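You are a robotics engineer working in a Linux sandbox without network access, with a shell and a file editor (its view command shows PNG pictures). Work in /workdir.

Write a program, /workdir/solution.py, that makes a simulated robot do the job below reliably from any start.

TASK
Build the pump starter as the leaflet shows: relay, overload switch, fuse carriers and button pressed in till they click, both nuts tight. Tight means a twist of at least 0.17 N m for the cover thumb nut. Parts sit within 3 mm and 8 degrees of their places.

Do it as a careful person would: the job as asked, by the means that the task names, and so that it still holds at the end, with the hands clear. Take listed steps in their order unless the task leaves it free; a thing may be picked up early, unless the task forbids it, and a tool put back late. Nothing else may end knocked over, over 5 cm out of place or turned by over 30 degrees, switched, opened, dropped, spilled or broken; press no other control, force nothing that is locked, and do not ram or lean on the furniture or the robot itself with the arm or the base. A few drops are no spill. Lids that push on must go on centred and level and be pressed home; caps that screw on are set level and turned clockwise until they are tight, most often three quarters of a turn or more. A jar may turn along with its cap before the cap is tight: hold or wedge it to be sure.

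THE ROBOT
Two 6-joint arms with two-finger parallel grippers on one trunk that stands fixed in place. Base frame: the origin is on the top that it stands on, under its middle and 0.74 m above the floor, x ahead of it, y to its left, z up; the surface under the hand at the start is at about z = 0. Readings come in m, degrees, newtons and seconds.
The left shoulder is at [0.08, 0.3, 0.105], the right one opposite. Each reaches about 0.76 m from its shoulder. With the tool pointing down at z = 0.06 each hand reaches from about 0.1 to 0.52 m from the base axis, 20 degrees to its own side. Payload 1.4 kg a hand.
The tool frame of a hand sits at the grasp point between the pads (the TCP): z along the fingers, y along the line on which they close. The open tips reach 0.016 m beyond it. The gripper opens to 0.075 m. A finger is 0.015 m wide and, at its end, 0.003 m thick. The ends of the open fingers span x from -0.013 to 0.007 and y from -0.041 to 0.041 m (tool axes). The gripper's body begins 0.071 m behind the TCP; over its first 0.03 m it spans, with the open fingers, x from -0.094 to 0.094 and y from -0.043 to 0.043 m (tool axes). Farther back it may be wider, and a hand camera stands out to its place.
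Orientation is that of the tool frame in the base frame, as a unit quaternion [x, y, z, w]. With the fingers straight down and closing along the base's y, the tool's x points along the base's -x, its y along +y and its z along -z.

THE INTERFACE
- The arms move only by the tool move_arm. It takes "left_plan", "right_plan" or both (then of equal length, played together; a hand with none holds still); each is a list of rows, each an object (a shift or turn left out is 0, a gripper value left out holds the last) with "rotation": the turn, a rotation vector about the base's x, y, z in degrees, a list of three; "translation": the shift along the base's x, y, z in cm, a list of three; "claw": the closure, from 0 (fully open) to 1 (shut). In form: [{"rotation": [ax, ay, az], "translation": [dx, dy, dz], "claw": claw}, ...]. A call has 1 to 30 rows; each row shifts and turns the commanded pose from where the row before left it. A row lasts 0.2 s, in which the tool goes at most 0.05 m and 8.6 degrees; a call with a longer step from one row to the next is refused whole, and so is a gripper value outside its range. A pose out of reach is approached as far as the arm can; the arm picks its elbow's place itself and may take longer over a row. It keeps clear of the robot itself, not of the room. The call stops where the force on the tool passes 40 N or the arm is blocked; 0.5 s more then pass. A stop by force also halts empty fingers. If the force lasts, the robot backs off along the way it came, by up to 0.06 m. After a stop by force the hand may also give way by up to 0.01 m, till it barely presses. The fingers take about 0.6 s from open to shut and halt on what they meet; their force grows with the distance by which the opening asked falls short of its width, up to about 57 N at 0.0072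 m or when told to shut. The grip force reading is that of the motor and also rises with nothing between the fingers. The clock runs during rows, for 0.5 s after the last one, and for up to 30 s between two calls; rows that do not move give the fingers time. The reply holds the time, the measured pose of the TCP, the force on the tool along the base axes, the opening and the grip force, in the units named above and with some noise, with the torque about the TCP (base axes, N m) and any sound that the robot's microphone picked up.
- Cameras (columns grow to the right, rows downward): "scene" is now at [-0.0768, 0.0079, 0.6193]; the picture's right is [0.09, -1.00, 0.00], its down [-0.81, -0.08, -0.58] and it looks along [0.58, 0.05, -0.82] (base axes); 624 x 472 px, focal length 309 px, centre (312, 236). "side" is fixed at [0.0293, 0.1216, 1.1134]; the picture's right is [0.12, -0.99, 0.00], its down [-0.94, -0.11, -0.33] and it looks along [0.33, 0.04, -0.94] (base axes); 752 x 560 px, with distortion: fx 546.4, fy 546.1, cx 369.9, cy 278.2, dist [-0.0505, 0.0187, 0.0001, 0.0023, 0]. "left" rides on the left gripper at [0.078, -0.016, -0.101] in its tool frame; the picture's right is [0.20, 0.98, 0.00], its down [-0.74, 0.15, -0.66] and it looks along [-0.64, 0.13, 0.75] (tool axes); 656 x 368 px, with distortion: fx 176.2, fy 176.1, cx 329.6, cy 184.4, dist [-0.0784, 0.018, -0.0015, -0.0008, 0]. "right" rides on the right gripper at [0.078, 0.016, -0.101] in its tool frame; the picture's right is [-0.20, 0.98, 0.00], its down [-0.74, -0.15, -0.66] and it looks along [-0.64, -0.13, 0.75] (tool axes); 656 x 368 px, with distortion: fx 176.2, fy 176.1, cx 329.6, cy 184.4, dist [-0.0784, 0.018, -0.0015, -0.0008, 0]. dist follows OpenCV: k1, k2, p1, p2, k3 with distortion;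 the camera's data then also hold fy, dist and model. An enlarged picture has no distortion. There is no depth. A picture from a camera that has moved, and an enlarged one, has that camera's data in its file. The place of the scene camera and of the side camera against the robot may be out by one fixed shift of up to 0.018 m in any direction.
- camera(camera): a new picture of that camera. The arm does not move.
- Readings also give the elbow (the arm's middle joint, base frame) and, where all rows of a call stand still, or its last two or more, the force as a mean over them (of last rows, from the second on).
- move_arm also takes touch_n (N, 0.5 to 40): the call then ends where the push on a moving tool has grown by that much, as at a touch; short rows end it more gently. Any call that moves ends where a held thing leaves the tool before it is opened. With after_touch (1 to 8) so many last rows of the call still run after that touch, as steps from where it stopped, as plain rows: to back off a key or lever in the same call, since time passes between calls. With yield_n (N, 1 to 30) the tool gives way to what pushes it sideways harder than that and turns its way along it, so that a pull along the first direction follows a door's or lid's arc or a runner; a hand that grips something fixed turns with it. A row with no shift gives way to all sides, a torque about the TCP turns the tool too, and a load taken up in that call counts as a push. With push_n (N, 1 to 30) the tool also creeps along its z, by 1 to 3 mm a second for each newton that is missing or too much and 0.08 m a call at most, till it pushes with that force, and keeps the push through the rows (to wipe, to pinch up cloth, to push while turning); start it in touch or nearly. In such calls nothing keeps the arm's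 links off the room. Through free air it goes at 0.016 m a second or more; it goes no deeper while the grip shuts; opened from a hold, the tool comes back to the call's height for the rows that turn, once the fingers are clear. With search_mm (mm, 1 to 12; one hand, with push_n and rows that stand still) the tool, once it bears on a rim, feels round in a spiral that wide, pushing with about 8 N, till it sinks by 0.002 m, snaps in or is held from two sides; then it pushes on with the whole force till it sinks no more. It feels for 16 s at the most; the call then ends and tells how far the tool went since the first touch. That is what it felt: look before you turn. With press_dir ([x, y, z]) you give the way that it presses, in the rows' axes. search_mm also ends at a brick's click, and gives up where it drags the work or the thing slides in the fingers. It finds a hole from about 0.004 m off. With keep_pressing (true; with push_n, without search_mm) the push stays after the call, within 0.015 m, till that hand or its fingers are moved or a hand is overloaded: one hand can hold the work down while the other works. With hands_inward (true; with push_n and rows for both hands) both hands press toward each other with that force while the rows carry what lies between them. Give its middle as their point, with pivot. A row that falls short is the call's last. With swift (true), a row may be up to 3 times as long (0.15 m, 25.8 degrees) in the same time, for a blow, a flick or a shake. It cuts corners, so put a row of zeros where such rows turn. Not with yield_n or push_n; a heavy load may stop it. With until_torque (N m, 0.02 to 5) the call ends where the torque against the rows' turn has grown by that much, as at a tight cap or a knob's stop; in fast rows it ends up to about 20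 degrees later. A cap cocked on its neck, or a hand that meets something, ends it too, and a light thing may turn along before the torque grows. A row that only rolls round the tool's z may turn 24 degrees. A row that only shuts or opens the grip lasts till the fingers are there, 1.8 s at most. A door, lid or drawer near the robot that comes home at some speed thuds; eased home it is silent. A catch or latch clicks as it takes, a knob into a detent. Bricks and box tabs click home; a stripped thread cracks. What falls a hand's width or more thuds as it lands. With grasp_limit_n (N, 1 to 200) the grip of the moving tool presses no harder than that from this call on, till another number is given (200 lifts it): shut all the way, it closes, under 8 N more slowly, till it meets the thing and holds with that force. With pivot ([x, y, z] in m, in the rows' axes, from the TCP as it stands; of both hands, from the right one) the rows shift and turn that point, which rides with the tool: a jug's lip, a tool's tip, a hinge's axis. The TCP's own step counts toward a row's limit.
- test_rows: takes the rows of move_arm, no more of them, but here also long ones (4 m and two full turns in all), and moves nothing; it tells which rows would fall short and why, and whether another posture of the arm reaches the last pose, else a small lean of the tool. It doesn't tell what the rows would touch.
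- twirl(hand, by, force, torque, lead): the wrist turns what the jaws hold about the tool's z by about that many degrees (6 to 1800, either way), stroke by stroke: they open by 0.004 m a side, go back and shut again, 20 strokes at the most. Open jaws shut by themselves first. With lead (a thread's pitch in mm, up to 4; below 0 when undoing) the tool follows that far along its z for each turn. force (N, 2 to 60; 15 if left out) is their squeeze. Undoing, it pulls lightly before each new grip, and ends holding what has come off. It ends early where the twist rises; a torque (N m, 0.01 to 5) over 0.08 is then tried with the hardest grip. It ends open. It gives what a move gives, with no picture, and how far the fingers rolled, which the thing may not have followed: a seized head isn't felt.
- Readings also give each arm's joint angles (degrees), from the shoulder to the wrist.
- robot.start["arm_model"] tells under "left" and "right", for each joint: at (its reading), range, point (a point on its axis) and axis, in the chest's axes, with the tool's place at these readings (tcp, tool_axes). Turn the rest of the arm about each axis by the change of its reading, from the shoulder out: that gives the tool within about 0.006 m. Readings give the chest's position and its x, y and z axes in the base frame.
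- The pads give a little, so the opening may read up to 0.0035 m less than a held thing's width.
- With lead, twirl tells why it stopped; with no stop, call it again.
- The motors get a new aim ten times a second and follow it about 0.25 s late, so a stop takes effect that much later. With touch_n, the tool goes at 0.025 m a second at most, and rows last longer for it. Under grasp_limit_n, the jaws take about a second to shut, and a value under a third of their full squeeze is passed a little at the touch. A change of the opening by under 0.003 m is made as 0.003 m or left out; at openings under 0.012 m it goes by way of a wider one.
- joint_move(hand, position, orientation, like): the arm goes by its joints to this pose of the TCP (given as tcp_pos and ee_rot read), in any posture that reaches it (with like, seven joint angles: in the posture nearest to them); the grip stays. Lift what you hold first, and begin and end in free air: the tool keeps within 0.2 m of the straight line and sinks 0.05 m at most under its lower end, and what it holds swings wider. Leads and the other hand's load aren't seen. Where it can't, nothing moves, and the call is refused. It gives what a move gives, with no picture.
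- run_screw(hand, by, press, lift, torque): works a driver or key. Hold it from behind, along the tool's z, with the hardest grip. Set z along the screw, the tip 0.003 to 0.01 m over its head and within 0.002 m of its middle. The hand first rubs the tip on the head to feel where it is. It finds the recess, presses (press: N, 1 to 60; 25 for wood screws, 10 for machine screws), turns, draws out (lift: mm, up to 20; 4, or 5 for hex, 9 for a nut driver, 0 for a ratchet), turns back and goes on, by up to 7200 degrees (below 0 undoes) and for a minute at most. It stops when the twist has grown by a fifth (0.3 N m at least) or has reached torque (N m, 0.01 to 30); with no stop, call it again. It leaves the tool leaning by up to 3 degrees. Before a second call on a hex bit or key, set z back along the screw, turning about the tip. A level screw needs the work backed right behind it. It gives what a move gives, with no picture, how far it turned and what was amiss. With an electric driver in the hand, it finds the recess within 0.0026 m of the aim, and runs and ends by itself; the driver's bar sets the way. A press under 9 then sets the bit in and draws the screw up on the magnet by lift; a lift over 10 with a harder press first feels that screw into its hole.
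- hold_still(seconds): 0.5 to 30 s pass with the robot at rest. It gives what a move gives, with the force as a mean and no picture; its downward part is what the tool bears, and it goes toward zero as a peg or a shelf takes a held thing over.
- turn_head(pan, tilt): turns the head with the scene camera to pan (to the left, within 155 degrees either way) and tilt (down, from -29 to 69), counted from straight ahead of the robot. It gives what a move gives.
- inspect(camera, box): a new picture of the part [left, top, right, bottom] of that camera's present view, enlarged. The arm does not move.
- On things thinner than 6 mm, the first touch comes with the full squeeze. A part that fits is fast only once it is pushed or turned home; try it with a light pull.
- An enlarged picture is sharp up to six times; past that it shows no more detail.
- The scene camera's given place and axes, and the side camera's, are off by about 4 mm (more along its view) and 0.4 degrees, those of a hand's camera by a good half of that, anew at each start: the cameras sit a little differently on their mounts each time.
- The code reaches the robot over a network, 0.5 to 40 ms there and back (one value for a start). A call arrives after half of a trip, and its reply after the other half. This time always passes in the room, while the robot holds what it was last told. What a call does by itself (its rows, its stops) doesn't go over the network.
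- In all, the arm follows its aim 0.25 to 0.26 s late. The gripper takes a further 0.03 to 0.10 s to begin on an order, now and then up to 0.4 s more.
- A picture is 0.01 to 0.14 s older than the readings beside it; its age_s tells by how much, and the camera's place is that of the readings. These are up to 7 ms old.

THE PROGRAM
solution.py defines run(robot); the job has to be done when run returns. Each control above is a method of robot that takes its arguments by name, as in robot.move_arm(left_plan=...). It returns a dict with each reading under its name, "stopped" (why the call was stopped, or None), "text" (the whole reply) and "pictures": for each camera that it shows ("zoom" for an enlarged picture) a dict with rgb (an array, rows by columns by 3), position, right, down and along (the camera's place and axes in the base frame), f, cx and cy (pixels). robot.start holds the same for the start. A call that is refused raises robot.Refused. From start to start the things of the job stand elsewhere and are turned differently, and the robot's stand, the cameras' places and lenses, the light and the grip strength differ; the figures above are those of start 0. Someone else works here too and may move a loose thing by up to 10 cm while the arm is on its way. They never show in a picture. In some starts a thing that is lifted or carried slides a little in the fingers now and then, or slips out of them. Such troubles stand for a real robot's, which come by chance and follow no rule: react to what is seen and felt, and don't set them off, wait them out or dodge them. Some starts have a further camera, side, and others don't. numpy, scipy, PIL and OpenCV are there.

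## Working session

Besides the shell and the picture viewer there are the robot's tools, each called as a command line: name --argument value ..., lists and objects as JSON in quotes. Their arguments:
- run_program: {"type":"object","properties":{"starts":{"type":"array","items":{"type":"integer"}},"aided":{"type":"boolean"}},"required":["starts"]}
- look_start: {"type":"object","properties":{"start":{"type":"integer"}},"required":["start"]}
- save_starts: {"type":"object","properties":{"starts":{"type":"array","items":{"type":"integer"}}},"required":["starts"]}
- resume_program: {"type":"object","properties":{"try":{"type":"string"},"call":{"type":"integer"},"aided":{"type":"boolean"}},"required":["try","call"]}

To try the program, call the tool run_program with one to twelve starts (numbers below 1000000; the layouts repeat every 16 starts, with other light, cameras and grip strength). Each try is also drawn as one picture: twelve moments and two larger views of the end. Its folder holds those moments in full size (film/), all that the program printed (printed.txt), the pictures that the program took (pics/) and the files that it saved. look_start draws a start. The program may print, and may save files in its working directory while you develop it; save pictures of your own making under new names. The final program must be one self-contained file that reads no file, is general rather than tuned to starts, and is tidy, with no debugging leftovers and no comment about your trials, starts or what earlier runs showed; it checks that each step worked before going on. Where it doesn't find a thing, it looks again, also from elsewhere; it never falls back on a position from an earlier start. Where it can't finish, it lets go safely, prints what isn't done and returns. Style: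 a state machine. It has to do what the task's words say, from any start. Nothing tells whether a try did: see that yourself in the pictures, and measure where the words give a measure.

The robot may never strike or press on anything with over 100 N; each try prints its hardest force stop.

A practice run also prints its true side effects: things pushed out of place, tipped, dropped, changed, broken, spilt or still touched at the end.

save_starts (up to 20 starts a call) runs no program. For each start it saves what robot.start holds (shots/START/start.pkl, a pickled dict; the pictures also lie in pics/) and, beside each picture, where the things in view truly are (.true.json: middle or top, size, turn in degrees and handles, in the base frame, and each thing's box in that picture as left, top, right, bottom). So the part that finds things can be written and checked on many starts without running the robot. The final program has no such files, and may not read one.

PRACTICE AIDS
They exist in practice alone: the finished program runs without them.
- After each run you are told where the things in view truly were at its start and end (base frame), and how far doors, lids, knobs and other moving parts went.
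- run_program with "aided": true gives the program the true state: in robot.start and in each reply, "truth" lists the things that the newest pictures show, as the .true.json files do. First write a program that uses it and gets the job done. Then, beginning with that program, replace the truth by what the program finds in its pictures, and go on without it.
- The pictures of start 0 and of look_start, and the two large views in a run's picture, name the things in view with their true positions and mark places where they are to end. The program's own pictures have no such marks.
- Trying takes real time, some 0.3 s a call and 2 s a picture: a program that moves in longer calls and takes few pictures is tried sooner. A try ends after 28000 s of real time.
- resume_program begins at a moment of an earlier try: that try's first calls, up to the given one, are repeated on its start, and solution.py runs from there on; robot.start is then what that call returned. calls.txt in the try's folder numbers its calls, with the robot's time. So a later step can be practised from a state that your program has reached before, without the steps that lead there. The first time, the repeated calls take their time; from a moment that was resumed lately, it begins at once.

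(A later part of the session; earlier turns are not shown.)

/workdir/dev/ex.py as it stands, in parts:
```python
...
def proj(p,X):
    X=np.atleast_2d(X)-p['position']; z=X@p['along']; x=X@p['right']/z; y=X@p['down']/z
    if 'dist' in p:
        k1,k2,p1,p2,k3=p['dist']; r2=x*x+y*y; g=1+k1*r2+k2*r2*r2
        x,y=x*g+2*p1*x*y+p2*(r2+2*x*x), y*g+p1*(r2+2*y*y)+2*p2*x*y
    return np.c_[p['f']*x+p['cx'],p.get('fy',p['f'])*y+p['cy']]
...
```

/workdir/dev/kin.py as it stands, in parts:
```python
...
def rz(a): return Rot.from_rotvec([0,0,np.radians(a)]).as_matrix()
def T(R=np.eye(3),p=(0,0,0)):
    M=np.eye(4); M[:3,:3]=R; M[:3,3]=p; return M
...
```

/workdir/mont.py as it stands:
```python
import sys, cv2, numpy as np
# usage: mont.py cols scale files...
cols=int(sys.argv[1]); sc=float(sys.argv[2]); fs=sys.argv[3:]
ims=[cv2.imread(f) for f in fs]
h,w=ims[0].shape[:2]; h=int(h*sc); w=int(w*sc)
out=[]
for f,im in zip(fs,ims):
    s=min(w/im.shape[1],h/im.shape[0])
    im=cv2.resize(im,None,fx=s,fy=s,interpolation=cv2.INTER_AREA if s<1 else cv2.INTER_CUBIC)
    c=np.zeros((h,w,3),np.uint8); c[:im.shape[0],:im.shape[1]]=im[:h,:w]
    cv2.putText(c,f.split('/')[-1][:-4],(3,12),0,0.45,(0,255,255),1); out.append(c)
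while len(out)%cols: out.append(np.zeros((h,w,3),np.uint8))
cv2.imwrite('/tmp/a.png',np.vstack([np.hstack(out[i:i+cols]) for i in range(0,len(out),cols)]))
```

View /tmp/a.png

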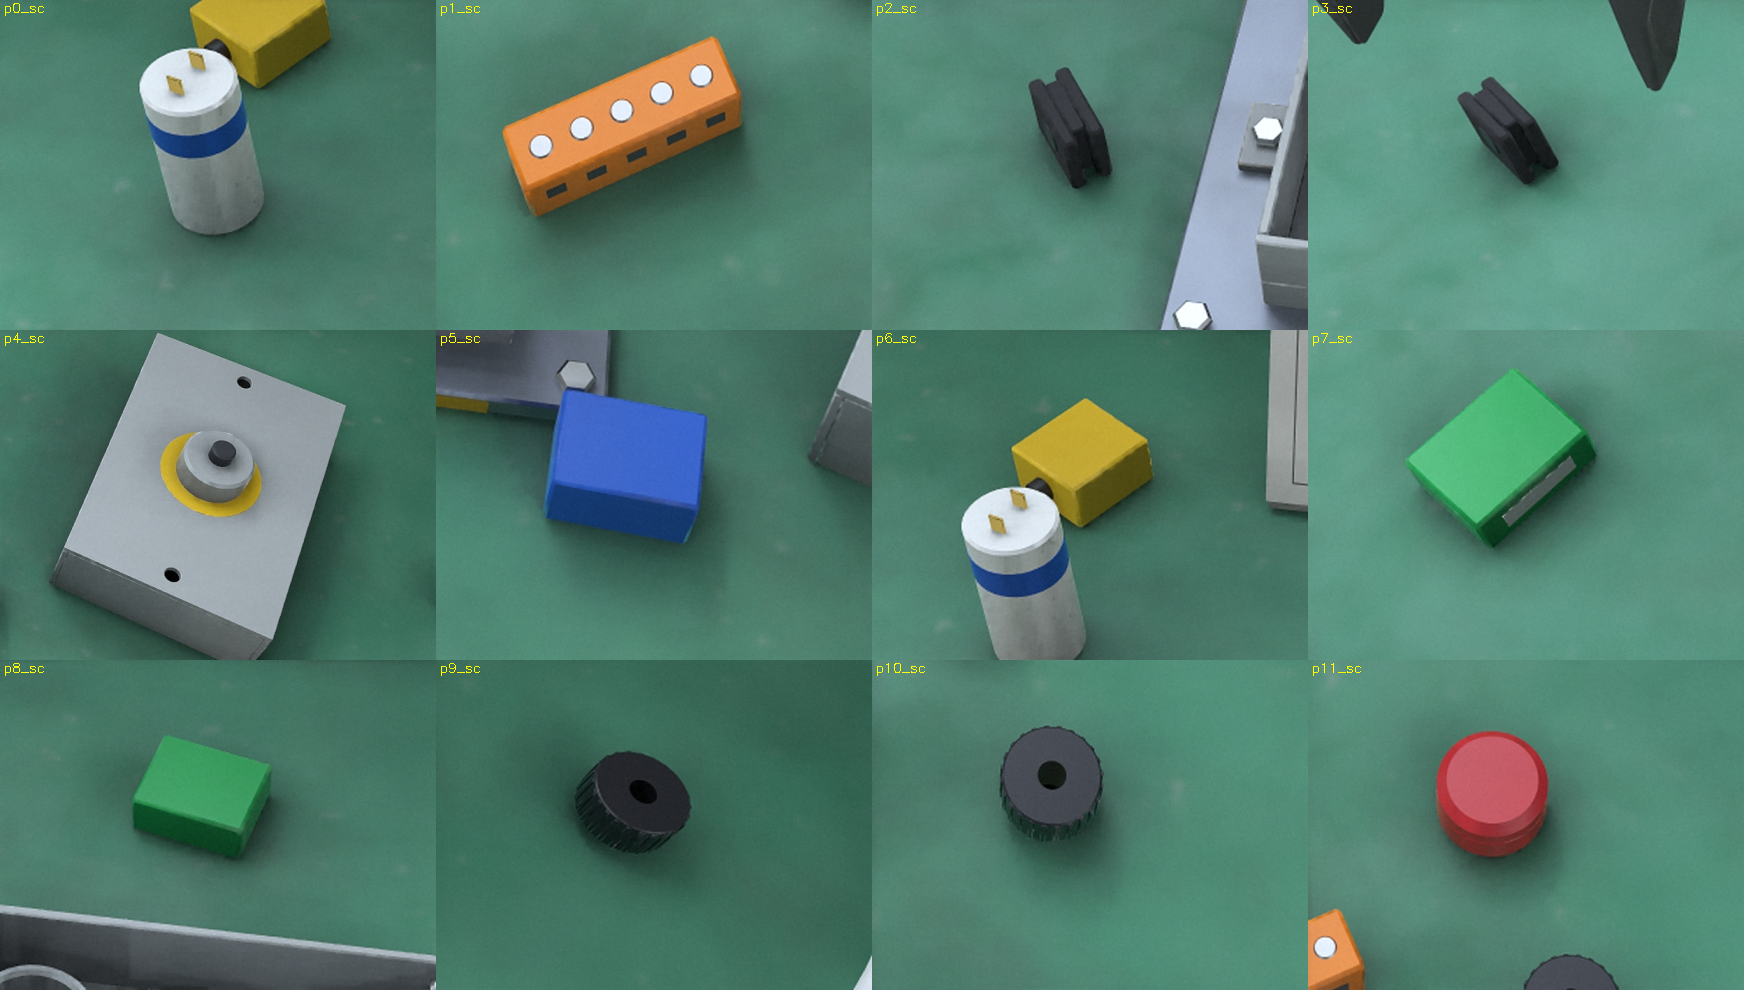

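```bash
cd /workdir; D=$(ls -d runs/* | tail -1); python3 mont.py 3 1 $D/h0.png $D/h0z.png $D/h2.png $D/h2z.png $D/h3z.png $D/h6z.png $D/g0.png $D/g2.png $D/g4.png
```

```text
(no output)
```

View /tmp/a.png

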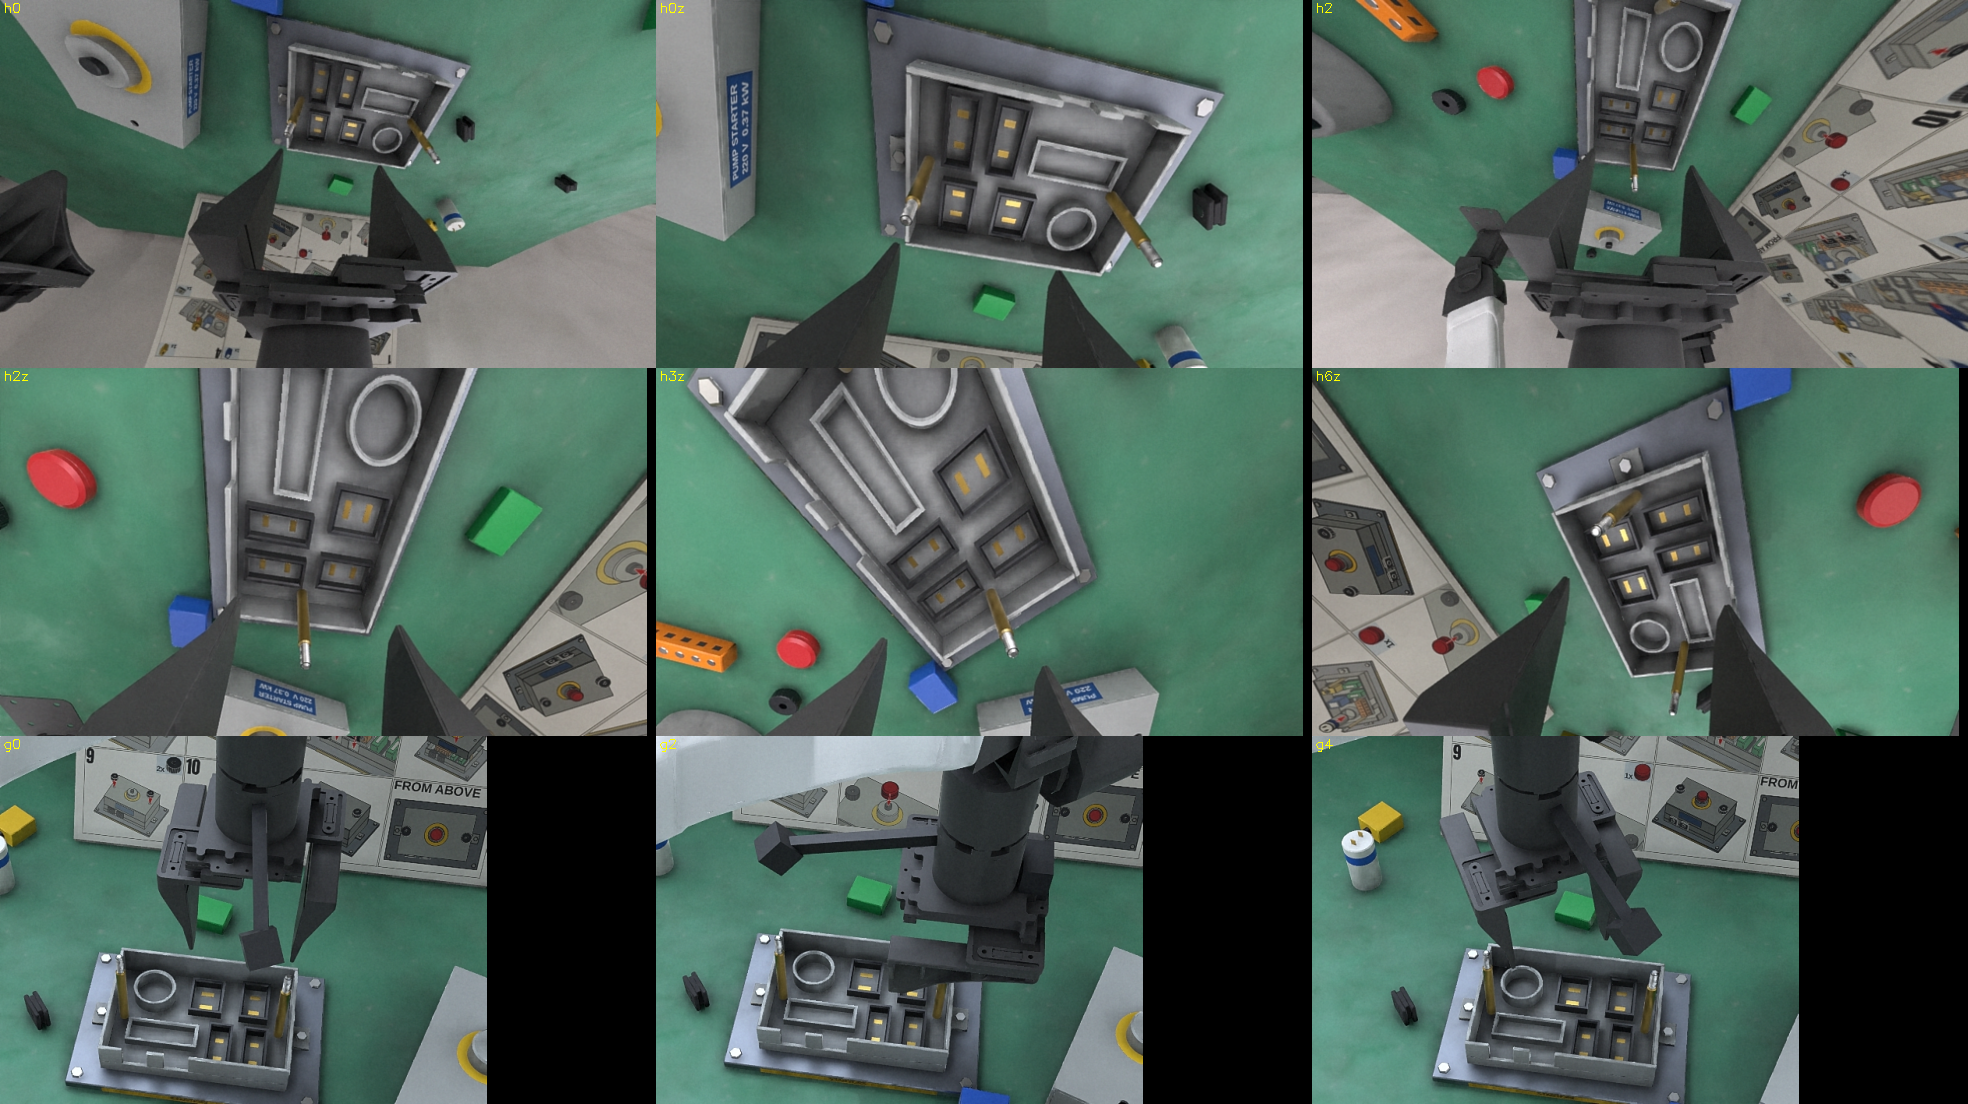

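```bash
cd /workdir; D=runs/005_start14; python3 - <<'EOF'
import pickle,cv2,numpy as np
L={e['name']:e for e in pickle.load(open('/workdir/runs/005_start14/log.pkl','rb'))}
# stitch the scene tiles (same camera centre)
ps=[L[f'sc_base{i}']['pic'] for i in range(4)]
f=3600; W,H=1400,1060
ref=L['sc_base']['pic']; s=f/ref['f']; cx=(ref['cx']-312)*s+W/2; cy=(ref['cy']-236)*s+H/2
acc=np.zeros((H,W,3)); n=np.zeros((H,W,1))+1e-6
for p in ps:
    k=f/p['f']; M=np.array([[k,0,cx-k*p['cx']],[0,k,cy-k*p['cy']]])
    w=cv2.warpAffine(np.ones(p['rgb'].shape[:2],np.float32),M,(W,H))>0.999
    acc+=cv2.warpAffine(p['rgb'],M,(W,H),flags=cv2.INTER_CUBIC)*w[...,None]; n+=w[...,None]
im=(255*((acc/n)/255)**0.75).astype(np.uint8)
q=dict(ref); q.update(f=f,cx=cx,cy=cy,rgb=im); pickle.dump(q,open('/workdir/dev/stitch.pkl','wb'))
cv2.imwrite('/tmp/a.png',im[...,::-1])
EOF
```

```text
(no output)
```

View /tmp/a.png

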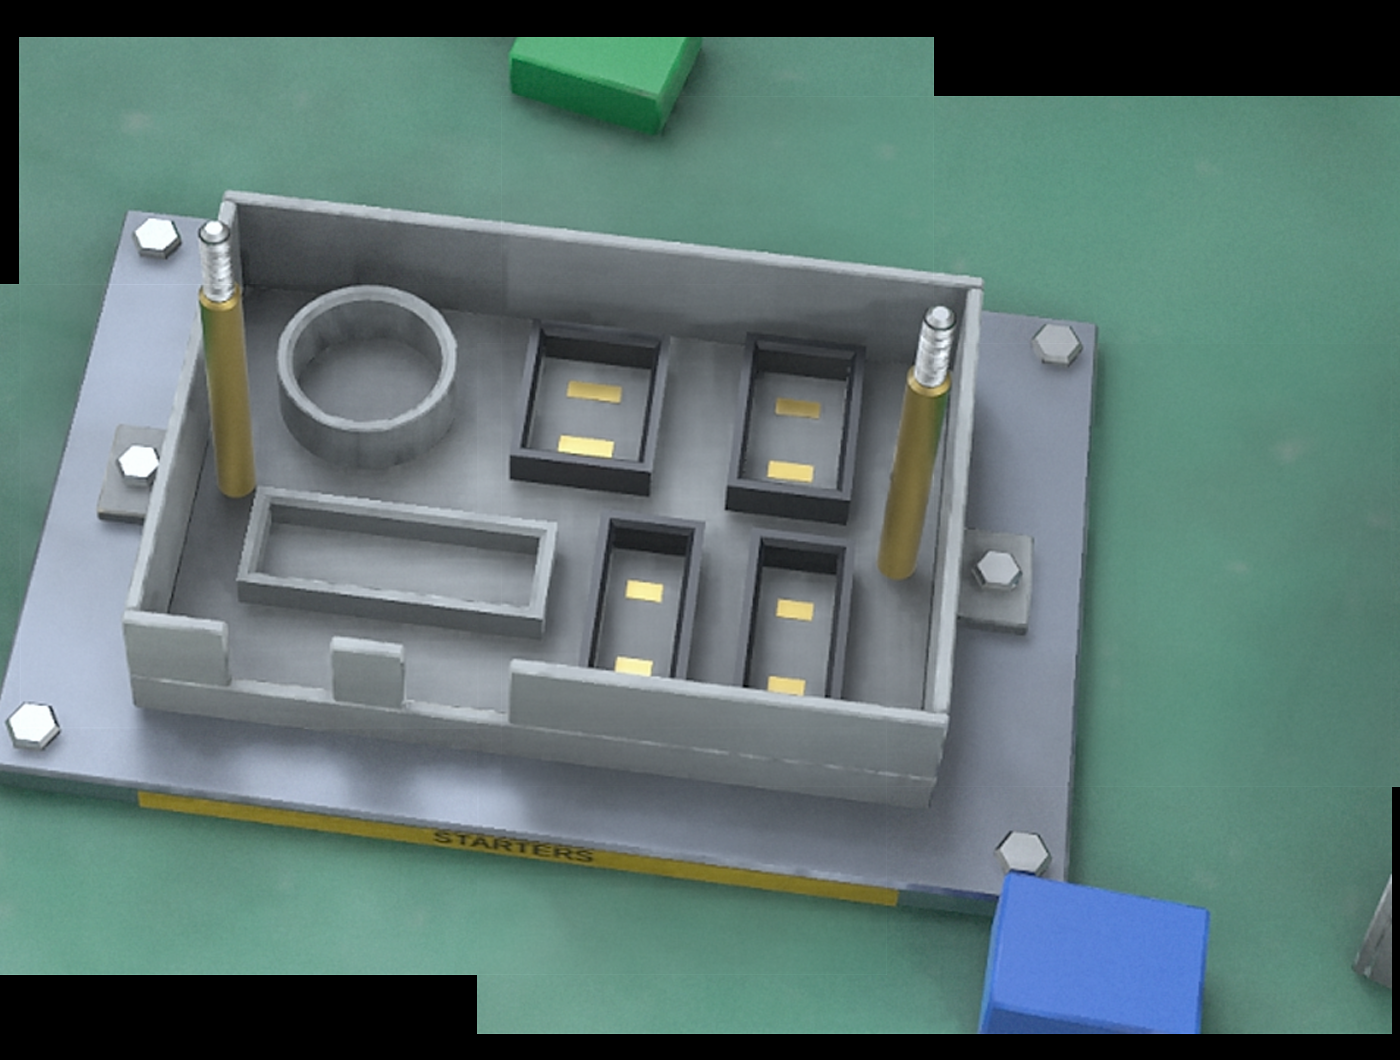

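View /workdir/runs/005_start14/sd_base.png

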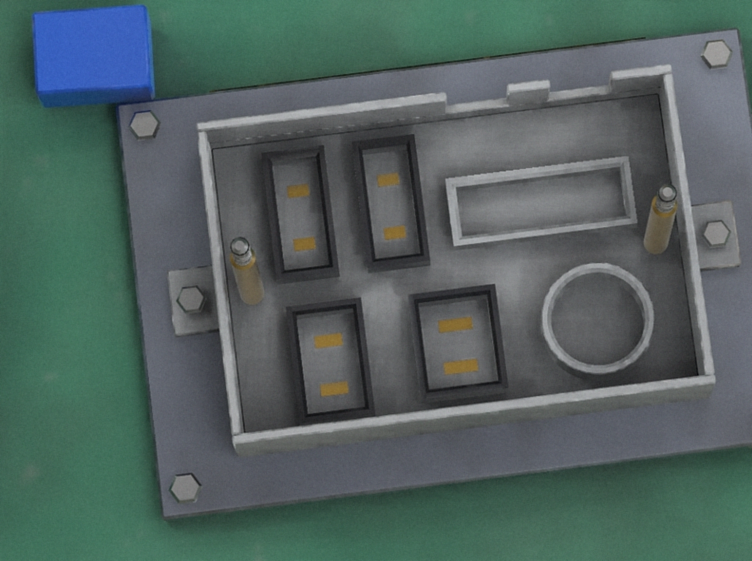

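```bash
cd /workdir/dev; cat > tri.py <<'EOF'
from ex import *
from scipy.optimize import least_squares
L={e['name']:e for e in pickle.load(open('/workdir/runs/005_start14/log.pkl','rb'))}
A=pickle.load(open('stitch.pkl','rb')); B=L['sd_base']['pic']
P=dict(W=78,D=53,H=36,pz=8,PW=100,PD=70,bx=92,by=62,bz=12,lx=87,lz=14,sx=68,st=85,ss=70,fz=12,rx=0,ry=25,rd=7,ox=40,oy=25,od=8,f1=16,f2=45,fy=-22,fd=9,
 rw=14,rl=17,rz=20,ow=12,ol=19,fw=10,fl=21,tx=-33,ty=-20,tw=30,tl=11,tz=18,cx=-45,cy=25,cr=18,cz=25,n1=-58,n2=-38,n3=-25,n4=-5,nz=16)
obs=[('-W,D,H',(226,191),(714,381)),('W,D,H',(983,279),(233,437)),('-W,-D,H',(124,615),(671,66)),('W,-D,H',(949,716),(198,124)),
('-W,-D,pz',(135,705),None),('W,-D,pz',(929,806),None),('-PW,PD,pz',(127,211),None),('PW,PD,pz',(1098,324),(163,517)),('-PW,-PD,pz',None,(738,29)),('PW,-PD,pz',None,(117,104)),
('-bx,by,bz',(156,235),None),('bx,by,bz',(1058,343),(185,488)),('-bx,-by,bz',(32,723),(716,53)),('bx,-by,bz',(1024,852),(144,124)),('-lx,0,lz',(138,463),(717,232)),('lx,0,lz',(997,568),(190,298)),
('-sx,0,st',(214,229),(667,191)),('sx,0,st',(940,314),(240,245)),('-sx,0,ss',(220,296),None),('sx,0,ss',(930,383),None),('-sx,0,fz',(236,482),None),('sx,0,fz',(897,564),None),
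('rx,ry+rd,fz',(594,392),(461,367)),('rx,ry-rd,fz',(586,447),(456,324)),('ox,oy+od,fz',(798,408),(334,389)),('ox,oy-od,fz',(790,471),(328,341)),
('f1,fy+fd,fz',(644,591),(394,233)),('f1,fy-fd,fz',(634,667),(389,180)),('f2,fy+fd,fz',(795,610),(304,244)),('f2,fy-fd,fz',(786,686),(298,191)),
('rx-rw,ry+rl,rz',(533,320),None),('rx+rw,ry+rl,rz',(671,336),None),('rx-rw,ry-rl,rz',(510,449),(496,285)),('rx+rw,ry-rl,rz',(652,467),(409,294)),('rx-rw,ry-rl,fz',(511,479),None),('rx+rw,ry-rl,fz',(649,496),None),
('ox-ow,oy+ol,rz',(747,333),None),('ox+ow,oy+ol,rz',(866,346),None),('ox-ow,oy-ol,rz',(726,478),(362,298)),('ox+ow,oy-ol,rz',(850,494),(287,306)),
('f1-fw,fy+fl,rz',(601,511),(430,265)),('f1+fw,fy+fl,rz',(705,522),(369,272)),('f1-fw,fy-fl,rz',None,(415,134)),('f1+fw,fy-fl,rz',None,(352,141)),('f2-fw,fy+fl,rz',(752,531),None),('f2+fw,fy+fl,rz',(854,541),None),
('tx-tw,ty+tl,tz',(257,487),(636,224)),('tx+tw,ty+tl,tz',(557,522),(453,246)),('tx-tw,ty-tl,tz',(237,574),(629,156)),('tx+tw,ty-tl,tz',(545,611),(446,178)),('tx-tw,ty-tl,fz',(239,600),None),('tx+tw,ty-tl,fz',(542,637),None),
('cx,cy,cz',(368,358),(598,318)),('cx+cr,cy,cz',(457,368),None),
('n1,-D,H',(225,624),(611,73)),('n2,-D,H',(331,639),(549,81)),('n3,-D,H',(403,647),(508,86)),('n4,-D,H',(511,661),(445,93)),('n1,-D,nz',(229,683),None),('n4,-D,nz',(510,718),None)]
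K=list(P)
def res(x):
    d=dict(zip(K,x[12:])); r=[]
    for j,p in enumerate((A,B)):
        M=T(Rot.from_rotvec(x[6*j:6*j+3]).as_matrix()@rz(-90),x[6*j+3:6*j+6])
        for e,*uv in obs:
            if uv[j]: r+=list(proj(p,M[:3,:3]@np.array(eval(e,{},d))/1000+M[:3,3])[0]-uv[j])
    r+=[(d['W']-78)*100,(d['pz']-8)*100]
    return np.array(r)
s=least_squares(res,np.r_[0,0,0,.325,.02,0,0,0,0,.325,.02,0,[P[k] for k in K]],x_scale=np.r_[[.001]*12,[1]*len(K)],loss='soft_l1')
print(s.x[:12],np.std(s.fun)); print({k:round(float(v),1) for k,v in zip(K,s.x[12:])})
EOF
python3 tri.py
```

```text
[-0.0005  0.0073 -0.0075  0.3284  0.0488  0.0026 -0.0037 -0.0049  0.002   0.3217  0.0453  0.0031] 1.0930295095626592
{'W': 78.0, 'D': 52.2, 'H': 41.1, 'pz': 8.0, 'PW': 105.0, 'PD': 70.0, 'bx': 96.5, 'by': 61.5, 'bz': 11.3, 'lx': 87.6, 'lz': 15.1, 'sx': 67.4, 'st': 94.4, 'ss': 73.9, 'fz': 12.3, 'rx': 1.9, 'ry': 26.2, 'rd': 7.1, 'ox': 44.1, 'oy': 27.5, 'od': 8.1, 'f1': 18.0, 'f2': 48.1, 'fy': -23.1, 'fd': 9.0, 'rw': 14.4, 'rl': 16.9, 'rz': 21.8, 'ow': 12.4, 'ol': 18.8, 'fw': 10.3, 'fl': 20.9, 'tx': -31.1, 'ty': -17.0, 'tw': 30.5, 'tl': 10.9, 'tz': 21.3, 'cx': -44.1, 'cy': 25.3, 'cr': 18.4, 'cz': 25.9, 'n1': -58.5, 'n2': -38.0, 'n3': -24.3, 'n4': -3.8, 'nz': 20.5}
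```

```bash
mkdir -p /workdir/src; cd /workdir/src; cat > a_maths.py <<'EOF'
"""Assembles the pump starter of the leaflet with two arms and their cameras.

Lengths are in millimetres and angles in degrees; a pose is a 4 x 4 matrix. Every thing is known
by a model made of convex solids, whose edges are fitted to the pictures. The arms' readings are
corrected by what the hand cameras see, and each part is measured in the fingers before it is set
in. The class Job at the end is the state machine that goes through the leaflet.
"""
import itertools

import cv2
import numpy as np
from scipy.spatial import ConvexHull
from scipy.spatial.transform import Rotation

# --------------------------------------------------------------------------------------------
# Poses
# --------------------------------------------------------------------------------------------

X, Y, Z = np.eye(3)
inv = np.linalg.inv
norm = np.linalg.norm


def shift(x=0.0, y=0.0, z=0.0):
    pose = np.eye(4)
    pose[:3, 3] = x, y, z
    return pose


def turn(vector):
    """The pose of a turn by a rotation vector in degrees."""
    pose = np.eye(4)
    pose[:3, :3] = cv2.Rodrigues(np.radians(np.asarray(vector, float)))[0]
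    return pose


def rx(angle):
    return turn(X * angle)


def ry(angle):
    return turn(Y * angle)


def rz(angle):
    return turn(Z * angle)


def frame(x_axis, y_axis, z_axis, origin):
    pose = np.eye(4)
    pose[:3] = np.column_stack([x_axis, y_axis, z_axis, origin])
    return pose


def apply(pose, points):
    return np.asarray(points, float) @ pose[:3, :3].T + pose[:3, 3]


def turn_between(start, goal):
    """The rotation vector that takes one pose's axes to the other's."""
    return np.degrees(Rotation.from_matrix(goal[:3, :3] @ start[:3, :3].T).as_rotvec())


def blend(start, goal, share):
    pose = turn(turn_between(start, goal) * share) @ start
    pose[:3, 3] = start[:3, 3] + share * (goal[:3, 3] - start[:3, 3])
    return pose


def heading(vector):
    return float(np.degrees(np.arctan2(vector[1], vector[0])))


def angle_between(a, b):
    return float(np.degrees(np.arctan2(norm(np.cross(a, b)), np.dot(a, b))))


def freedoms(pose, shifts=(0, 0, 0), turns=(0, 0, 0)):
    """Twists along and about a pose's axes, each as large as the doubt about it."""
    twists = [np.r_[0, 0, 0, pose[:3, i] * size] for i, size in enumerate(shifts) if size]
    for i, size in enumerate(turns):
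        if size:
            axis = pose[:3, i] * np.radians(size)
            twists.append(np.r_[axis, np.cross(pose[:3, 3], axis)])
    return twists


def screw(twist):
    """The pose that a twist (radians, mm) leads to."""
    angle = norm(twist[:3])
    pose = turn(np.degrees(twist[:3]))
    pose[:3, 3] = twist[3:]
    if angle > 1e-9:
        once = np.cross(twist[:3], twist[3:])
        pose[:3, 3] += (1 - np.cos(angle)) / angle ** 2 * once
        pose[:3, 3] += (angle - np.sin(angle)) / angle ** 3 * np.cross(twist[:3], once)
    return pose


EOF
cat > b_solids.py <<'EOF'
# --------------------------------------------------------------------------------------------
# Models: bodies made of convex solids
# --------------------------------------------------------------------------------------------


class Solid:
    """A convex piece of one colour. One without a colour only hides what lies behind it."""

    def __init__(self, points, colour=None, traced=True):
        self.points = np.asarray(points, float)
        self.colour = None if colour is None else np.array(colour, float)
        hull = ConvexHull(self.points)
        _, first, face = np.unique(hull.equations.round(4) + 0.0, axis=0,
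                                   return_index=True, return_inverse=True)
        self.planes = hull.equations[first]
        self.edges = []
        if traced and colour is not None:
            for i, neighbours in enumerate(hull.neighbors):
                for k, j in enumerate(neighbours):
                    if i < j and face[i] != face[j]:
                        self.edges.append((*np.delete(hull.simplices[i], k), face[i], face[j]))

    def entry(self, origin, rays):
        """How far along each ray the solid begins (infinity for a miss), and the face there."""
        slope = rays @ self.planes[:, :3].T
        slope[np.abs(slope) < 1e-12] = 1e-12
        reach = -(self.planes[:, :3] @ origin + self.planes[:, 3]) / slope
        entering = np.where(slope < 0, reach, -np.inf)
        face = entering.argmax(1)
        near = entering[np.arange(len(rays)), face]
        far = np.where(slope > 0, reach, np.inf).min(1)
        return np.where((near < far) & (near > 0), near, np.inf), face


class Body:
    """A rigid set of solids, with sample points along the edges that a picture may show."""

    def __init__(self, solids, spacing=1.0):
        self.solids = solids
        self.points = np.vstack([s.points for s in solids])
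        self.starts = np.cumsum([0] + [len(s.points) for s in solids])
        rows = []
        for solid, start in zip(solids, self.starts):
            for a, b, left, right in solid.edges:
                length = norm(solid.points[a] - solid.points[b])
                count = int(round(length / spacing + 0.1))
                rows += [(start + a, start + b, (k + 0.5) / count, *solid.planes[left, :3],
                          *solid.planes[right, :3]) for k in range(count)]
        rows = np.array(rows).reshape(-1, 9)
        self.ends, self.share = rows[:, :2].astype(int), rows[:, 2:3]
        self.tangents = self.points[self.ends[:, 1]] - self.points[self.ends[:, 0]]
        self.samples = self.points[self.ends[:, 0]] + self.share * self.tangents
        self.tangents /= norm(self.tangents, axis=1, keepdims=True)
        self.faces = rows[:, 3:6], rows[:, 6:9]


def block(xs, ys, zs, colour=None, bevel=0.0, traced=True):
    """A box between the given bounds, with all edges bevelled."""
    corners = np.array(list(itertools.product(xs, ys, zs)), float)
    if bevel:
        inward = np.sign(corners.mean(0) - corners) * bevel
        corners = np.vstack([corners + inward * (1 - axis) for axis in (X, Y, Z)])
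    return Solid(corners, colour, traced)


def lathe(profile, colour=None, at=(0, 0), sides=24, traced=True):
    """A convex turned piece from (radius, height) pairs."""
    angles = np.arange(sides) * 2 * np.pi / sides
    return Solid([(at[0] + r * np.cos(a), at[1] + r * np.sin(a), z)
                  for r, z in profile for a in angles], colour, traced)


def rim(outline, profile, colour):
    """A wall round an opening; outline(grow) gives its corners, profile (grow, height) pairs."""
    rings = [np.c_[outline(grow), np.full(len(outline(grow)), z)] for grow, z in profile]
    return [Solid([ring[j] for ring in rings for j in (i - 1, i)], colour)
            for i in range(len(rings[0]))]


def oblong(x, y, half_x, half_y):
    signs = np.array([(-1, -1), (1, -1), (1, 1), (-1, 1)])
    return lambda grow: (x, y) + signs * (half_x + grow, half_y + grow)


def circle(x, y, radius, sides=24):
    angles = np.arange(sides) * 2 * np.pi / sides
    return lambda grow: (x, y) + (radius + grow) * np.c_[np.cos(angles), np.sin(angles)]


EOF
cat > d_vision.py <<'EOF'
# --------------------------------------------------------------------------------------------
# Pictures, and fitting models to them
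# --------------------------------------------------------------------------------------------

MAT = np.array([75.0, 135, 108])
OPPONENT = np.array([[0.33, 0.34, 0.33], [0.7, -0.7, 0.0], [0.4, 0.4, -0.8]], np.float32)


def tone(rgb):
    """Log brightness and two log colour ratios: edges in them don't depend on the light."""
    return np.log(np.asarray(rgb, np.float32) + 20) @ OPPONENT.T


def picture_pose(picture):
    return frame(picture["right"], picture["down"], picture["along"],
                 np.asarray(picture["position"]) * 1000)


class View:
    """A picture without distortion, and the pose that its camera is believed to have."""

    def __init__(self, picture, correction=np.eye(4)):
        self.rgb = np.asarray(picture["rgb"])
        self.given = picture_pose(picture)
        self.pose = correction @ self.given
        self.focal = np.array([picture["f"], picture.get("fy", picture["f"])], float)
        self.centre = np.array([picture["cx"], picture["cy"]], float) - 0.5
        self.size = np.array(self.rgb.shape[1::-1])
        self.tones = cv2.GaussianBlur(tone(self.rgb), (0, 0), 0.8)

    def project(self, points):
        local = apply(inv(self.pose), points)
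        return local[..., :2] / np.maximum(local[..., 2:], 1.0) * self.focal + self.centre

    def rays(self, pixels):
        """Directions through these pixels, one unit deep."""
        flat = (np.asarray(pixels, float) - self.centre) / self.focal
        return np.c_[flat, np.ones(len(flat))] @ self.pose[:3, :3].T

    def on_level(self, pixels, height):
        rays = self.rays(pixels)
        return self.pose[:3, 3] + rays * (height - self.pose[2, 3]) / np.minimum(rays[:, 2:], -0.02)

    def depth(self, points):
        return (np.asarray(points) - self.pose[:3, 3]) @ self.pose[:3, 2]

    def shows(self, pixels, margin=3):
        return ((pixels > margin) & (pixels < self.size - 1 - margin)).all(-1)

    def sample(self, pixels, image=None):
        pixels = np.asarray(pixels, np.float32)
        return cv2.remap(self.tones if image is None else image, pixels[..., 0], pixels[..., 1],
                         cv2.INTER_LINEAR, borderMode=cv2.BORDER_REPLICATE)

    def render(self, pixels, scene):
        """The depth and expected colour at these pixels; scene is a list of (body, pose)."""
        rays = self.rays(pixels)
        depth = np.full(len(rays), np.inf)
        colour = np.tile(MAT, (len(rays), 1))
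        for body, pose in scene:
            outline = self.project(apply(pose, body.points))
            lows = np.minimum.reduceat(outline, body.starts[:-1])
            highs = np.maximum.reduceat(outline, body.starts[:-1])
            near = np.flatnonzero(((pixels >= lows.min(0)) & (pixels <= highs.max(0))).all(1))
            origin, local = apply(inv(pose), self.pose[:3, 3]), rays[near] @ pose[:3, :3]
            u, v = pixels[near].T
            for solid, low, high in zip(body.solids, lows, highs):
                inside = np.flatnonzero((u >= low[0]) & (u <= high[0]) & (v >= low[1]) & (v <= high[1]))
                if len(inside):
                    reach, face = solid.entry(origin, local[inside])
                    hit = reach < depth[near[inside]]
                    where = near[inside[hit]]
                    depth[where] = reach[hit]
                    up = solid.planes[face[hit], :3] @ pose[2, :3]
                    shade = 0.64 + 0.36 * np.maximum(up, -0.4)[:, None]
                    colour[where] = np.nan if solid.colour is None else solid.colour * shade
        return depth, colour


class Edges:
    """The edges of a body that a view should show, with the change of tone across each."""

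    def __init__(self, view, body, pose, others=()):
        sight = apply(inv(pose), view.pose[:3, 3]) - body.samples
        left, right = ((face * sight).sum(1) > 0 for face in body.faces)
        creased = (body.faces[0] * body.faces[1]).sum(1) < 0.9
        points = apply(pose, body.samples)
        pixels, depth = view.project(points), view.depth(points)
        index = np.flatnonzero(((left != right) | (left & creased)) & view.shows(pixels) & (depth > 20))
        points, pixels, depth = points[index], pixels[index], depth[index]
        along = view.project(points + 0.1 * body.tangents[index] @ pose[:3, :3].T) - pixels
        across = np.c_[-along[:, 1], along[:, 0]] / (norm(along, axis=1, keepdims=True) + 1e-9)
        probes = np.vstack([pixels + side * across for side in (-0.1, 0.1, -1.5, 1.5)])
        reach, colour = view.render(probes, [(body, pose), *others])
        reach, tones = reach.reshape(4, -1), tone(colour).reshape(4, -1, 3)
        change = tones[3] - tones[2]
        contrast = norm(np.nan_to_num(change), axis=1)
        seen = (np.abs(reach[:2] - depth) < 0.3 + depth / view.focal[0]).any(0)
        keep = seen & (contrast > 0.16) & (np.nan_to_num((tones[1] - tones[0]) * change).sum(1) > 0.01)
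        self.view, self.index = view, index[keep]
        self.points, self.pixels, self.across = points[keep], pixels[keep], across[keep]
        self.change, self.contrast = change[keep] / contrast[keep, None], contrast[keep]

    def __len__(self):
        return len(self.index)

    def profiles(self, reach):
        """How well the picture matches each edge, for each whole-pixel offset across it."""
        steps = np.arange(-reach - 1, reach + 2)[None, :, None]
        line = self.pixels[:, None] + steps * self.across[:, None]
        along = (self.across[:, ::-1] * (1.5, -1.5))[:, None]
        tones = sum(self.view.sample(line + side * along) for side in (-1, 0, 1)) / 3
        return ((tones[:, 2:] - tones[:, :-2]) * self.change[:, None]).sum(2)

    def candidates(self, reach):
        """The offsets of the peaks across each edge, and how much each is like the edge."""
        match = self.profiles(reach + 1)
        before, here, after = match[:, :-2], match[:, 1:-1], match[:, 2:]
        peak = (here > before) & (here >= after) & (here > 0.03)
        fine = 0.5 * (before - after) / np.minimum(before - 2 * here + after, -1e-6)
        likeness = np.where(peak, here / (0.25 * self.contrast[:, None] + 0.03), 0)
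        likeness = np.minimum(likeness, 2.0) ** 2
        best = np.argsort(-likeness, axis=1)[:, :6]
        offsets = np.arange(-reach, reach + 1) + np.clip(fine, -0.5, 0.5)
        return np.take_along_axis(offsets, best, 1), np.take_along_axis(likeness, best, 1)

    def slopes(self, twists):
        """Pixels of movement across each edge for one unit of each twist."""
        moved = [self.points + 0.01 * (np.cross(t[:3], self.points) + t[3:]) for t in twists]
        return np.column_stack([((self.view.project(m) - self.pixels) * self.across).sum(1) * 100
                                for m in moved])


def assign(offsets, likeness, expected, blur):
    """Softly pairs each edge with the peaks near where it is expected: offset and certainty."""
    odds = likeness * np.exp(-0.5 * ((offsets - expected[:, None]) / blur) ** 2)
    total = odds.sum(1)
    return (odds * offsets).sum(1) / (total + 1e-9), total / (total + 0.15)


class Fit:
    """Where a body was found: its pose, the share of its edges that match, and their number."""

    def __init__(self, pose, score=0.0, count=0, amounts=None, information=None):
        self.pose, self.score, self.count = pose, score, count
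        self.amounts, self.information = amounts, information


def fit(views, body, pose, twists, others=(), reaches=(16, 6, 3), attached=()):
    """Moves a body along the twists until its edges lie on those of the pictures.

    others stay where they are and only hide or back the body; attached (body, pose in the
    body's frame) do the same but move with it. reaches are the search widths in pixels.
    """
    twists = np.array(twists)
    amounts, result = np.zeros(len(twists)), Fit(pose)
    for reach in reaches:
        now = screw(amounts @ twists) @ pose
        scene = [*others, *((part, now @ place) for part, place in attached)]
        edges = [e for e in (Edges(view, body, now, scene) for view in views) if len(e)]
        if sum(map(len, edges)) < 12:
            return Fit(pose)
        offsets, likeness = map(np.vstack, zip(*(e.candidates(reach) for e in edges)))
        slopes = np.vstack([e.slopes(twists) for e in edges])
        step = np.zeros(len(twists))
        for blur in np.geomspace(0.6 * reach, max(0.8, 0.12 * reach), 10):
            target, certainty = assign(offsets, likeness, slopes @ step, blur)
            weights = certainty / (2 * blur ** 2)
            information = slopes.T @ (weights[:, None] * slopes)
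            step = np.linalg.solve(information + np.eye(len(twists)),
                                   slopes.T @ (weights * target) - amounts)
        amounts = amounts + step
        score = assign(offsets, likeness, slopes @ step, 0.8)[1].mean()
        result = Fit(screw(amounts @ twists) @ pose, score, len(offsets), amounts, information)
    return result


def slide(view, body, pose, reach, others=()):
    """The shift in pixels, up to reach, at which the picture best matches the body's edges."""
    edges = Edges(view, body, pose, others)
    if len(edges) < 12:
        return np.zeros(2), 0.0
    stride = max(1, round(reach / 14))
    tones = cv2.GaussianBlur(view.tones, (0, 0), 0.6 * stride)
    some = slice(None, None, max(1, len(edges) // 350))
    grid = np.arange(-reach, reach + 1, stride)
    shifts = np.array(list(itertools.product(grid, grid)))
    middle = edges.pixels[some, None] + shifts
    span = edges.across[some, None] * (0.6 * stride + 0.6)
    change = view.sample(middle + span, tones) - view.sample(middle - span, tones)
    match = (change * edges.change[some, None]).sum(2) / (0.4 * edges.contrast[some, None] + 0.03)
    scores = np.clip(match, -0.5, 1).mean(0)
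    return shifts[scores.argmax()].astype(float), float(scores.max())


def swing(view, point, pixels):
    """The turn about the camera that moves a point by so many pixels in the picture."""
    before = point - view.pose[:3, 3]
    after = view.rays([view.project(point) + pixels])[0]
    axis = np.cross(before, after)
    about = shift(*view.pose[:3, 3])
    return about @ turn(axis / (norm(axis) + 1e-12) * angle_between(before, after)) @ inv(about)


EOF
cd ../dev; cat > lib.py <<'EOF'
import glob as _g, pickle, time, sys, os, json
for _f in sorted(_g.glob('/workdir/src/*.py')):
    exec(compile(open(_f).read(),_f,'exec'))
np.set_printoptions(precision=2,suppress=True,linewidth=170)
def draw(view,items,others=(),scale=1,im=None):
    if im is None:
        im=np.ascontiguousarray(view.rgb[...,::-1]); im=(255*(im/255.)**0.8).astype(np.uint8)
        im=cv2.resize(im,None,fx=scale,fy=scale,interpolation=cv2.INTER_CUBIC)
    for k,(b,p) in enumerate(items):
        e=Edges(view,b,p,[x for j,x in enumerate(items) if j!=k]+list(others))
        if not len(e): continue
        o,l=e.candidates(3); _,c=assign(o,l,np.zeros(len(e)),1.0)
        for (u,v),ci in zip((e.pixels+.5)*scale-.5,c):
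            cv2.circle(im,(int(u*16),int(v*16)),12 if scale>1 else 6,(0,255,255) if ci>.5 else (0,0,255),-1,cv2.LINE_AA,4)
    return im
def sheet(ims,cols,path='/tmp/a.png',sc=1):
    h=max(i.shape[0] for i in ims); w=max(i.shape[1] for i in ims)
    out=[cv2.copyMakeBorder(i,0,h-i.shape[0],0,w-i.shape[1],0) for i in ims]
    while len(out)%cols: out.append(np.zeros((h,w,3),np.uint8))
    im=np.vstack([np.hstack(out[i:i+cols]) for i in range(0,len(out),cols)])
    if sc!=1: im=cv2.resize(im,None,fx=sc,fy=sc,interpolation=cv2.INTER_AREA)
    cv2.imwrite(path,im)
def load(run): 
    d=_g.glob('/workdir/runs/%03d_*'%run)[0]
    return {e['name']:e for e in pickle.load(open(d+'/log.pkl','rb'))}
def six(M): return np.r_[M[:3,3],turn_between(np.eye(4),M)]
def bundle(build,P,items,fixed=(),rounds=(5,3,3),twist=None,show=True):
    """items: list of [view,pose,others]; refines parameters and each pose"""
    P=dict(P); K=[k for k in P if k not in fixed]
    for reach in rounds:
        b=build(P); dP=[]
        for k in K:
            q=dict(P); q[k]+=0.01; d=(build(q).points-b.points)/0.01
            dP.append(d[b.ends[:,0]]*(1-b.share)+d[b.ends[:,1]]*b.share)
        rows=[];O=[];Lk=[];tw=[]
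        for j,(v,p,oth) in enumerate(items):
            e=Edges(v,b,p,oth); o,l=e.candidates(reach); t=twist(p) if twist else freedoms(p,(3,3,3),(2,2,2)); tw.append(np.array(t)); n=len(t)
            J=np.zeros((len(e),len(K)+n*len(items)))
            for i,d in enumerate(dP): J[:,i]=((v.project(e.points+0.01*d[e.index]@p[:3,:3].T)-e.pixels)*e.across).sum(1)*100
            J[:,len(K)+n*j:len(K)+n*j+n]=e.slopes(t); rows.append(J);O.append(o);Lk.append(l)
        J=np.vstack(rows);O=np.vstack(O);Lk=np.vstack(Lk); x=np.zeros(J.shape[1])
        for blur in np.geomspace(0.6*reach,0.9,8):
            t,c=assign(O,Lk,J@x,blur); w=c/(2*blur**2); H=J.T@(w[:,None]*J)+np.eye(len(x)); x=np.linalg.solve(H,J.T@(w*t))
        for i,k in enumerate(K): P[k]+=x[i]
        for j,it in enumerate(items): it[1]=screw(x[len(K)+n*j:len(K)+n*j+n]@tw[j])@it[1]
    sd=np.sqrt(np.diag(np.linalg.inv(H)))
    if show: print('score %.2f'%c.mean(),' '.join('%s=%.2f%s'%(k,P[k],'?' if sd[i]>.15 else '') for i,k in enumerate(K)))
    return P
EOF
cat > basefit.py <<'EOF'
from lib import *
GREY=(175,178,180); FLOOR=(125,126,128); DARK=(62,62,68); STEEL=(135,140,160); GOLD=(235,195,90); BRASS=(215,175,75); BRIGHT=(215,215,218)
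P0={'W': 78.0, 'D': 53, 'H': 41.1, 'pz': 8.0, 'PW': 105.0, 'PD': 70.0, 'wt':3,'wb':0.7,'sx': 67.4, 'st': 94.4, 'ss': 73.9,'sr':4,'tr':3, 'fz': 12.3, 'rx': 1.9, 'ry': 26.2, 'rd': 7.1, 'ox': 44.1, 'oy': 27.5, 'od': 8.1, 'f1': 18.0, 'f2': 48.1, 'fy': -23.1, 'fd': 9.0,
 'rw': 11.8, 'rl': 14.6, 'rz': 21.8,'oz':21.8,'Fz':21.8, 'ow': 9.8, 'ol': 16.6, 'fw': 7.8, 'fl': 18.6, 'tx': -31.1, 'ty': -17.0, 'tw': 27.8, 'tl': 8.7, 'tz': 21.3, 'cx': -44.1, 'cy': 25.3, 'cr': 15.8, 'cz': 25.9, 'n1': -58.5, 'n2': -38.0, 'n3': -24.3, 'n4': -3.8, 'nz': 20.5,
 'st_':2.6,'sc':1.2,'sh':1.2,'tt':2.6,'tc':1.2,'th':1.2,'ct':2.6,'cc':1.2,'ch':1.2,'g1':5.5,'g2':4.5,'g3':3.5,'gh':2}
def build(p):
    g=type('o',(),p); S=[]
    S.append(block((-g.PW,g.PW),(-g.PD,g.PD),(0,g.pz),STEEL))
    S.append(block((-g.W+1,g.W-1),(-g.D+1,g.D-1),(g.pz,g.fz),FLOOR,traced=False))
    for s in (-1,1):
        S.append(block((s*g.W,s*(g.W-g.wt)),(-g.D,g.D),(g.pz-2,g.H),GREY,g.wb))
        S.append(lathe([(g.sr,g.fz-1),(g.sr,g.ss)],BRASS,(s*g.sx,0),16))
        S.append(lathe([(g.tr,g.ss-1),(g.tr,g.st-2),(g.tr-1.5,g.st)],BRIGHT,(s*g.sx,0),16))
        S.append(block((s*g.W,s*(g.W+17)),(-11,11),(g.pz,g.pz+6)))
        for t in(-1,1): S.append(lathe([(6,g.pz),(6,g.pz+4)],None,(s*96.5,t*61.5),8))
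    S.append(block((-g.W,g.W),(g.D-g.wt,g.D),(g.pz-2,g.H),GREY,g.wb))
    S.append(block((-g.W,g.W),(-g.D+g.wt,-g.D),(g.pz-2,g.nz),GREY,g.wb))
    for a,b in((-g.W,g.n1),(g.n2,g.n3),(g.n4,g.W)): S.append(block((a,b),(-g.D+g.wt,-g.D),(g.nz-2,g.H),GREY,g.wb))
    def prof(t,c,h,z): return [(0,g.fz),(0,z-h),(c,z),(t,z),(t,g.fz)]
    for x,y,w,l,z,d,gw in((g.rx,g.ry,g.rw,g.rl,g.rz,g.rd,g.g1),(g.ox,g.oy,g.ow,g.ol,g.oz,g.od,g.g2),(g.f1,g.fy,g.fw,g.fl,g.Fz,g.fd,g.g3),(g.f2,g.fy,g.fw,g.fl,g.Fz,g.fd,g.g3)):
        S+=rim(oblong(x,y,w,l),prof(g.st_,g.sc,g.sh,z),DARK)
        for s in(-1,1): S.append(block((x-gw,x+gw),(y+s*d-g.gh,y+s*d+g.gh),(g.fz-1,g.fz+.1),GOLD))
    S+=rim(oblong(g.tx,g.ty,g.tw,g.tl),prof(g.tt,g.tc,g.th,g.tz),GREY)
    S+=rim(circle(g.cx,g.cy,g.cr),prof(g.ct,g.cc,g.ch,g.cz),GREY)
    return Body(S,1.5)
if __name__=='__main__':
    t=time.time(); b=build(P0); print(time.time()-t,len(b.samples))
    L=load(5); B0=shift(328.4,48.8,2.6)@rz(-90.4)
    items=[]
    for n in [f'sc_base{i}' for i in range(4)]+['sd_base']+[f'h{i}z' for i in range(10)]:
        v=View(L[n]['pic']); t=time.time()
        d,s=slide(v,b,B0,40); p=swing(v,B0[:3,3],d)@B0
        f=fit([v],b,p,freedoms(v.pose,(5,5,5),(3,3,3))+freedoms(p,(3,3,3),(2,2,2)),reaches=(16,10,6,3))
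        print(n,d,'%.2f %.2f %d %.2fs'%(s,f.score,f.count,time.time()-t),six(inv(v.pose)@B0@inv(f.pose)@v.pose)); items.append([v,f.pose,[]])
    P=bundle(build,P0,items,fixed=('W','pz'),rounds=(5,4,3,3))
    pickle.dump((P,items),open('basefit.pkl','wb'))
    b=build(P); sheet([draw(items[i][0],[(b,items[i][1])],scale=1.5) for i in (0,3,4,8)],2)
EOF
python3 basefit.py
```

```text
0.10399699211120605 11874
sc_base0 [2. 2.] 0.76 0.76 2155 0.45s [ 4.41 -2.27  1.01 -0.17 -0.34 -0.02]
sc_base1 [-1.  2.] 0.73 0.73 1568 0.30s [-2.5  -2.81  1.15 -0.21  0.21  0.02]
sc_base2 [2. 2.] 0.74 0.74 1990 0.33s [ 5.18 -1.56  0.5  -0.1  -0.4   0.02]
sc_base3 [-1.  2.] 0.70 0.69 1462 0.28s [-3.96 -3.    0.61 -0.22  0.32 -0.1 ]
sd_base [-13. -19.] 0.67 0.68 2494 0.49s [-16.15   4.93   1.02  -0.04   0.84   0.44]
h0z [  5. -19.] 0.31 0.76 3183 0.50s [ 1.93 -0.63  1.45 -3.98 -1.85  0.62]
h1z [ -7. -22.] 0.32 0.79 2936 0.53s [ 1.22 -1.05  1.06 -3.92  0.28  2.41]
h2z [-16. -13.] 0.35 0.80 2787 0.40s [ 1.2   1.63 -2.59 -2.15  1.58  3.61]
h3z [-22.   2.] 0.30 0.81 2641 0.43s [ 0.    6.75 -5.83  0.67  1.96  3.93]
h4z [ 14. -19.] 0.39 0.76 2892 0.53s [ 2.15  1.18  0.66 -3.01 -3.14 -0.19]
h5z [-13. -28.] 0.33 0.80 2498 0.45s [ 1.36  2.62 -0.56 -3.65  0.4   2.54]
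h6z [ 20. -10.] 0.61 0.75 3321 0.49s [ 0.91  6.59 -3.33 -0.48 -3.92 -0.92]
h7z [14. 20.] 0.25 0.77 3322 0.52s [-1.49  0.97 -3.58  2.7  -3.27  5.51]
h8z [11. -7.] 0.23 0.78 3079 0.52s [ 7.01  7.47  9.95  2.16 -5.31  2.99]
h9z [-10.  -7.] 0.26 0.80 2832 0.35s [22.16 -3.7   7.91 -2.09 -5.06  3.68]
score 0.80 D=52.90 H=40.98 PW=104.88 PD=69.88 wt=2.60? wb=-0.12 sx=67.27 st=97.48 ss=75.88 sr=3.59 tr=2.43 fz=13.16 rx=1.94 ry=26.11 rd=7.04 ox=44.29 oy=27.20 od=8.04 f1=18.05 f2=48.35 fy=-23.21 fd=9.07 rw=11.65 rl=14.36 rz=21.02 oz=21.87 Fz=20.21 ow=9.56 ol=16.66 fw=7.54 fl=18.72 tx=-31.04 ty=-16.95 tw=27.86? tl=8.84? tz=20.60 cx=-44.13 cy=25.10 cr=15.36 cz=26.62 n1=-58.64? n2=-37.60 n3=-24.39? n4=-3.48 nz=20.55 st_=2.75 sc=0.74? sh=-0.68 tt=2.69? tc=-0.41? th=1.69? ct=3.16 cc=0.07 ch=1.18? g1=5.58 g2=4.58 g3=3.60 gh=2.05
```

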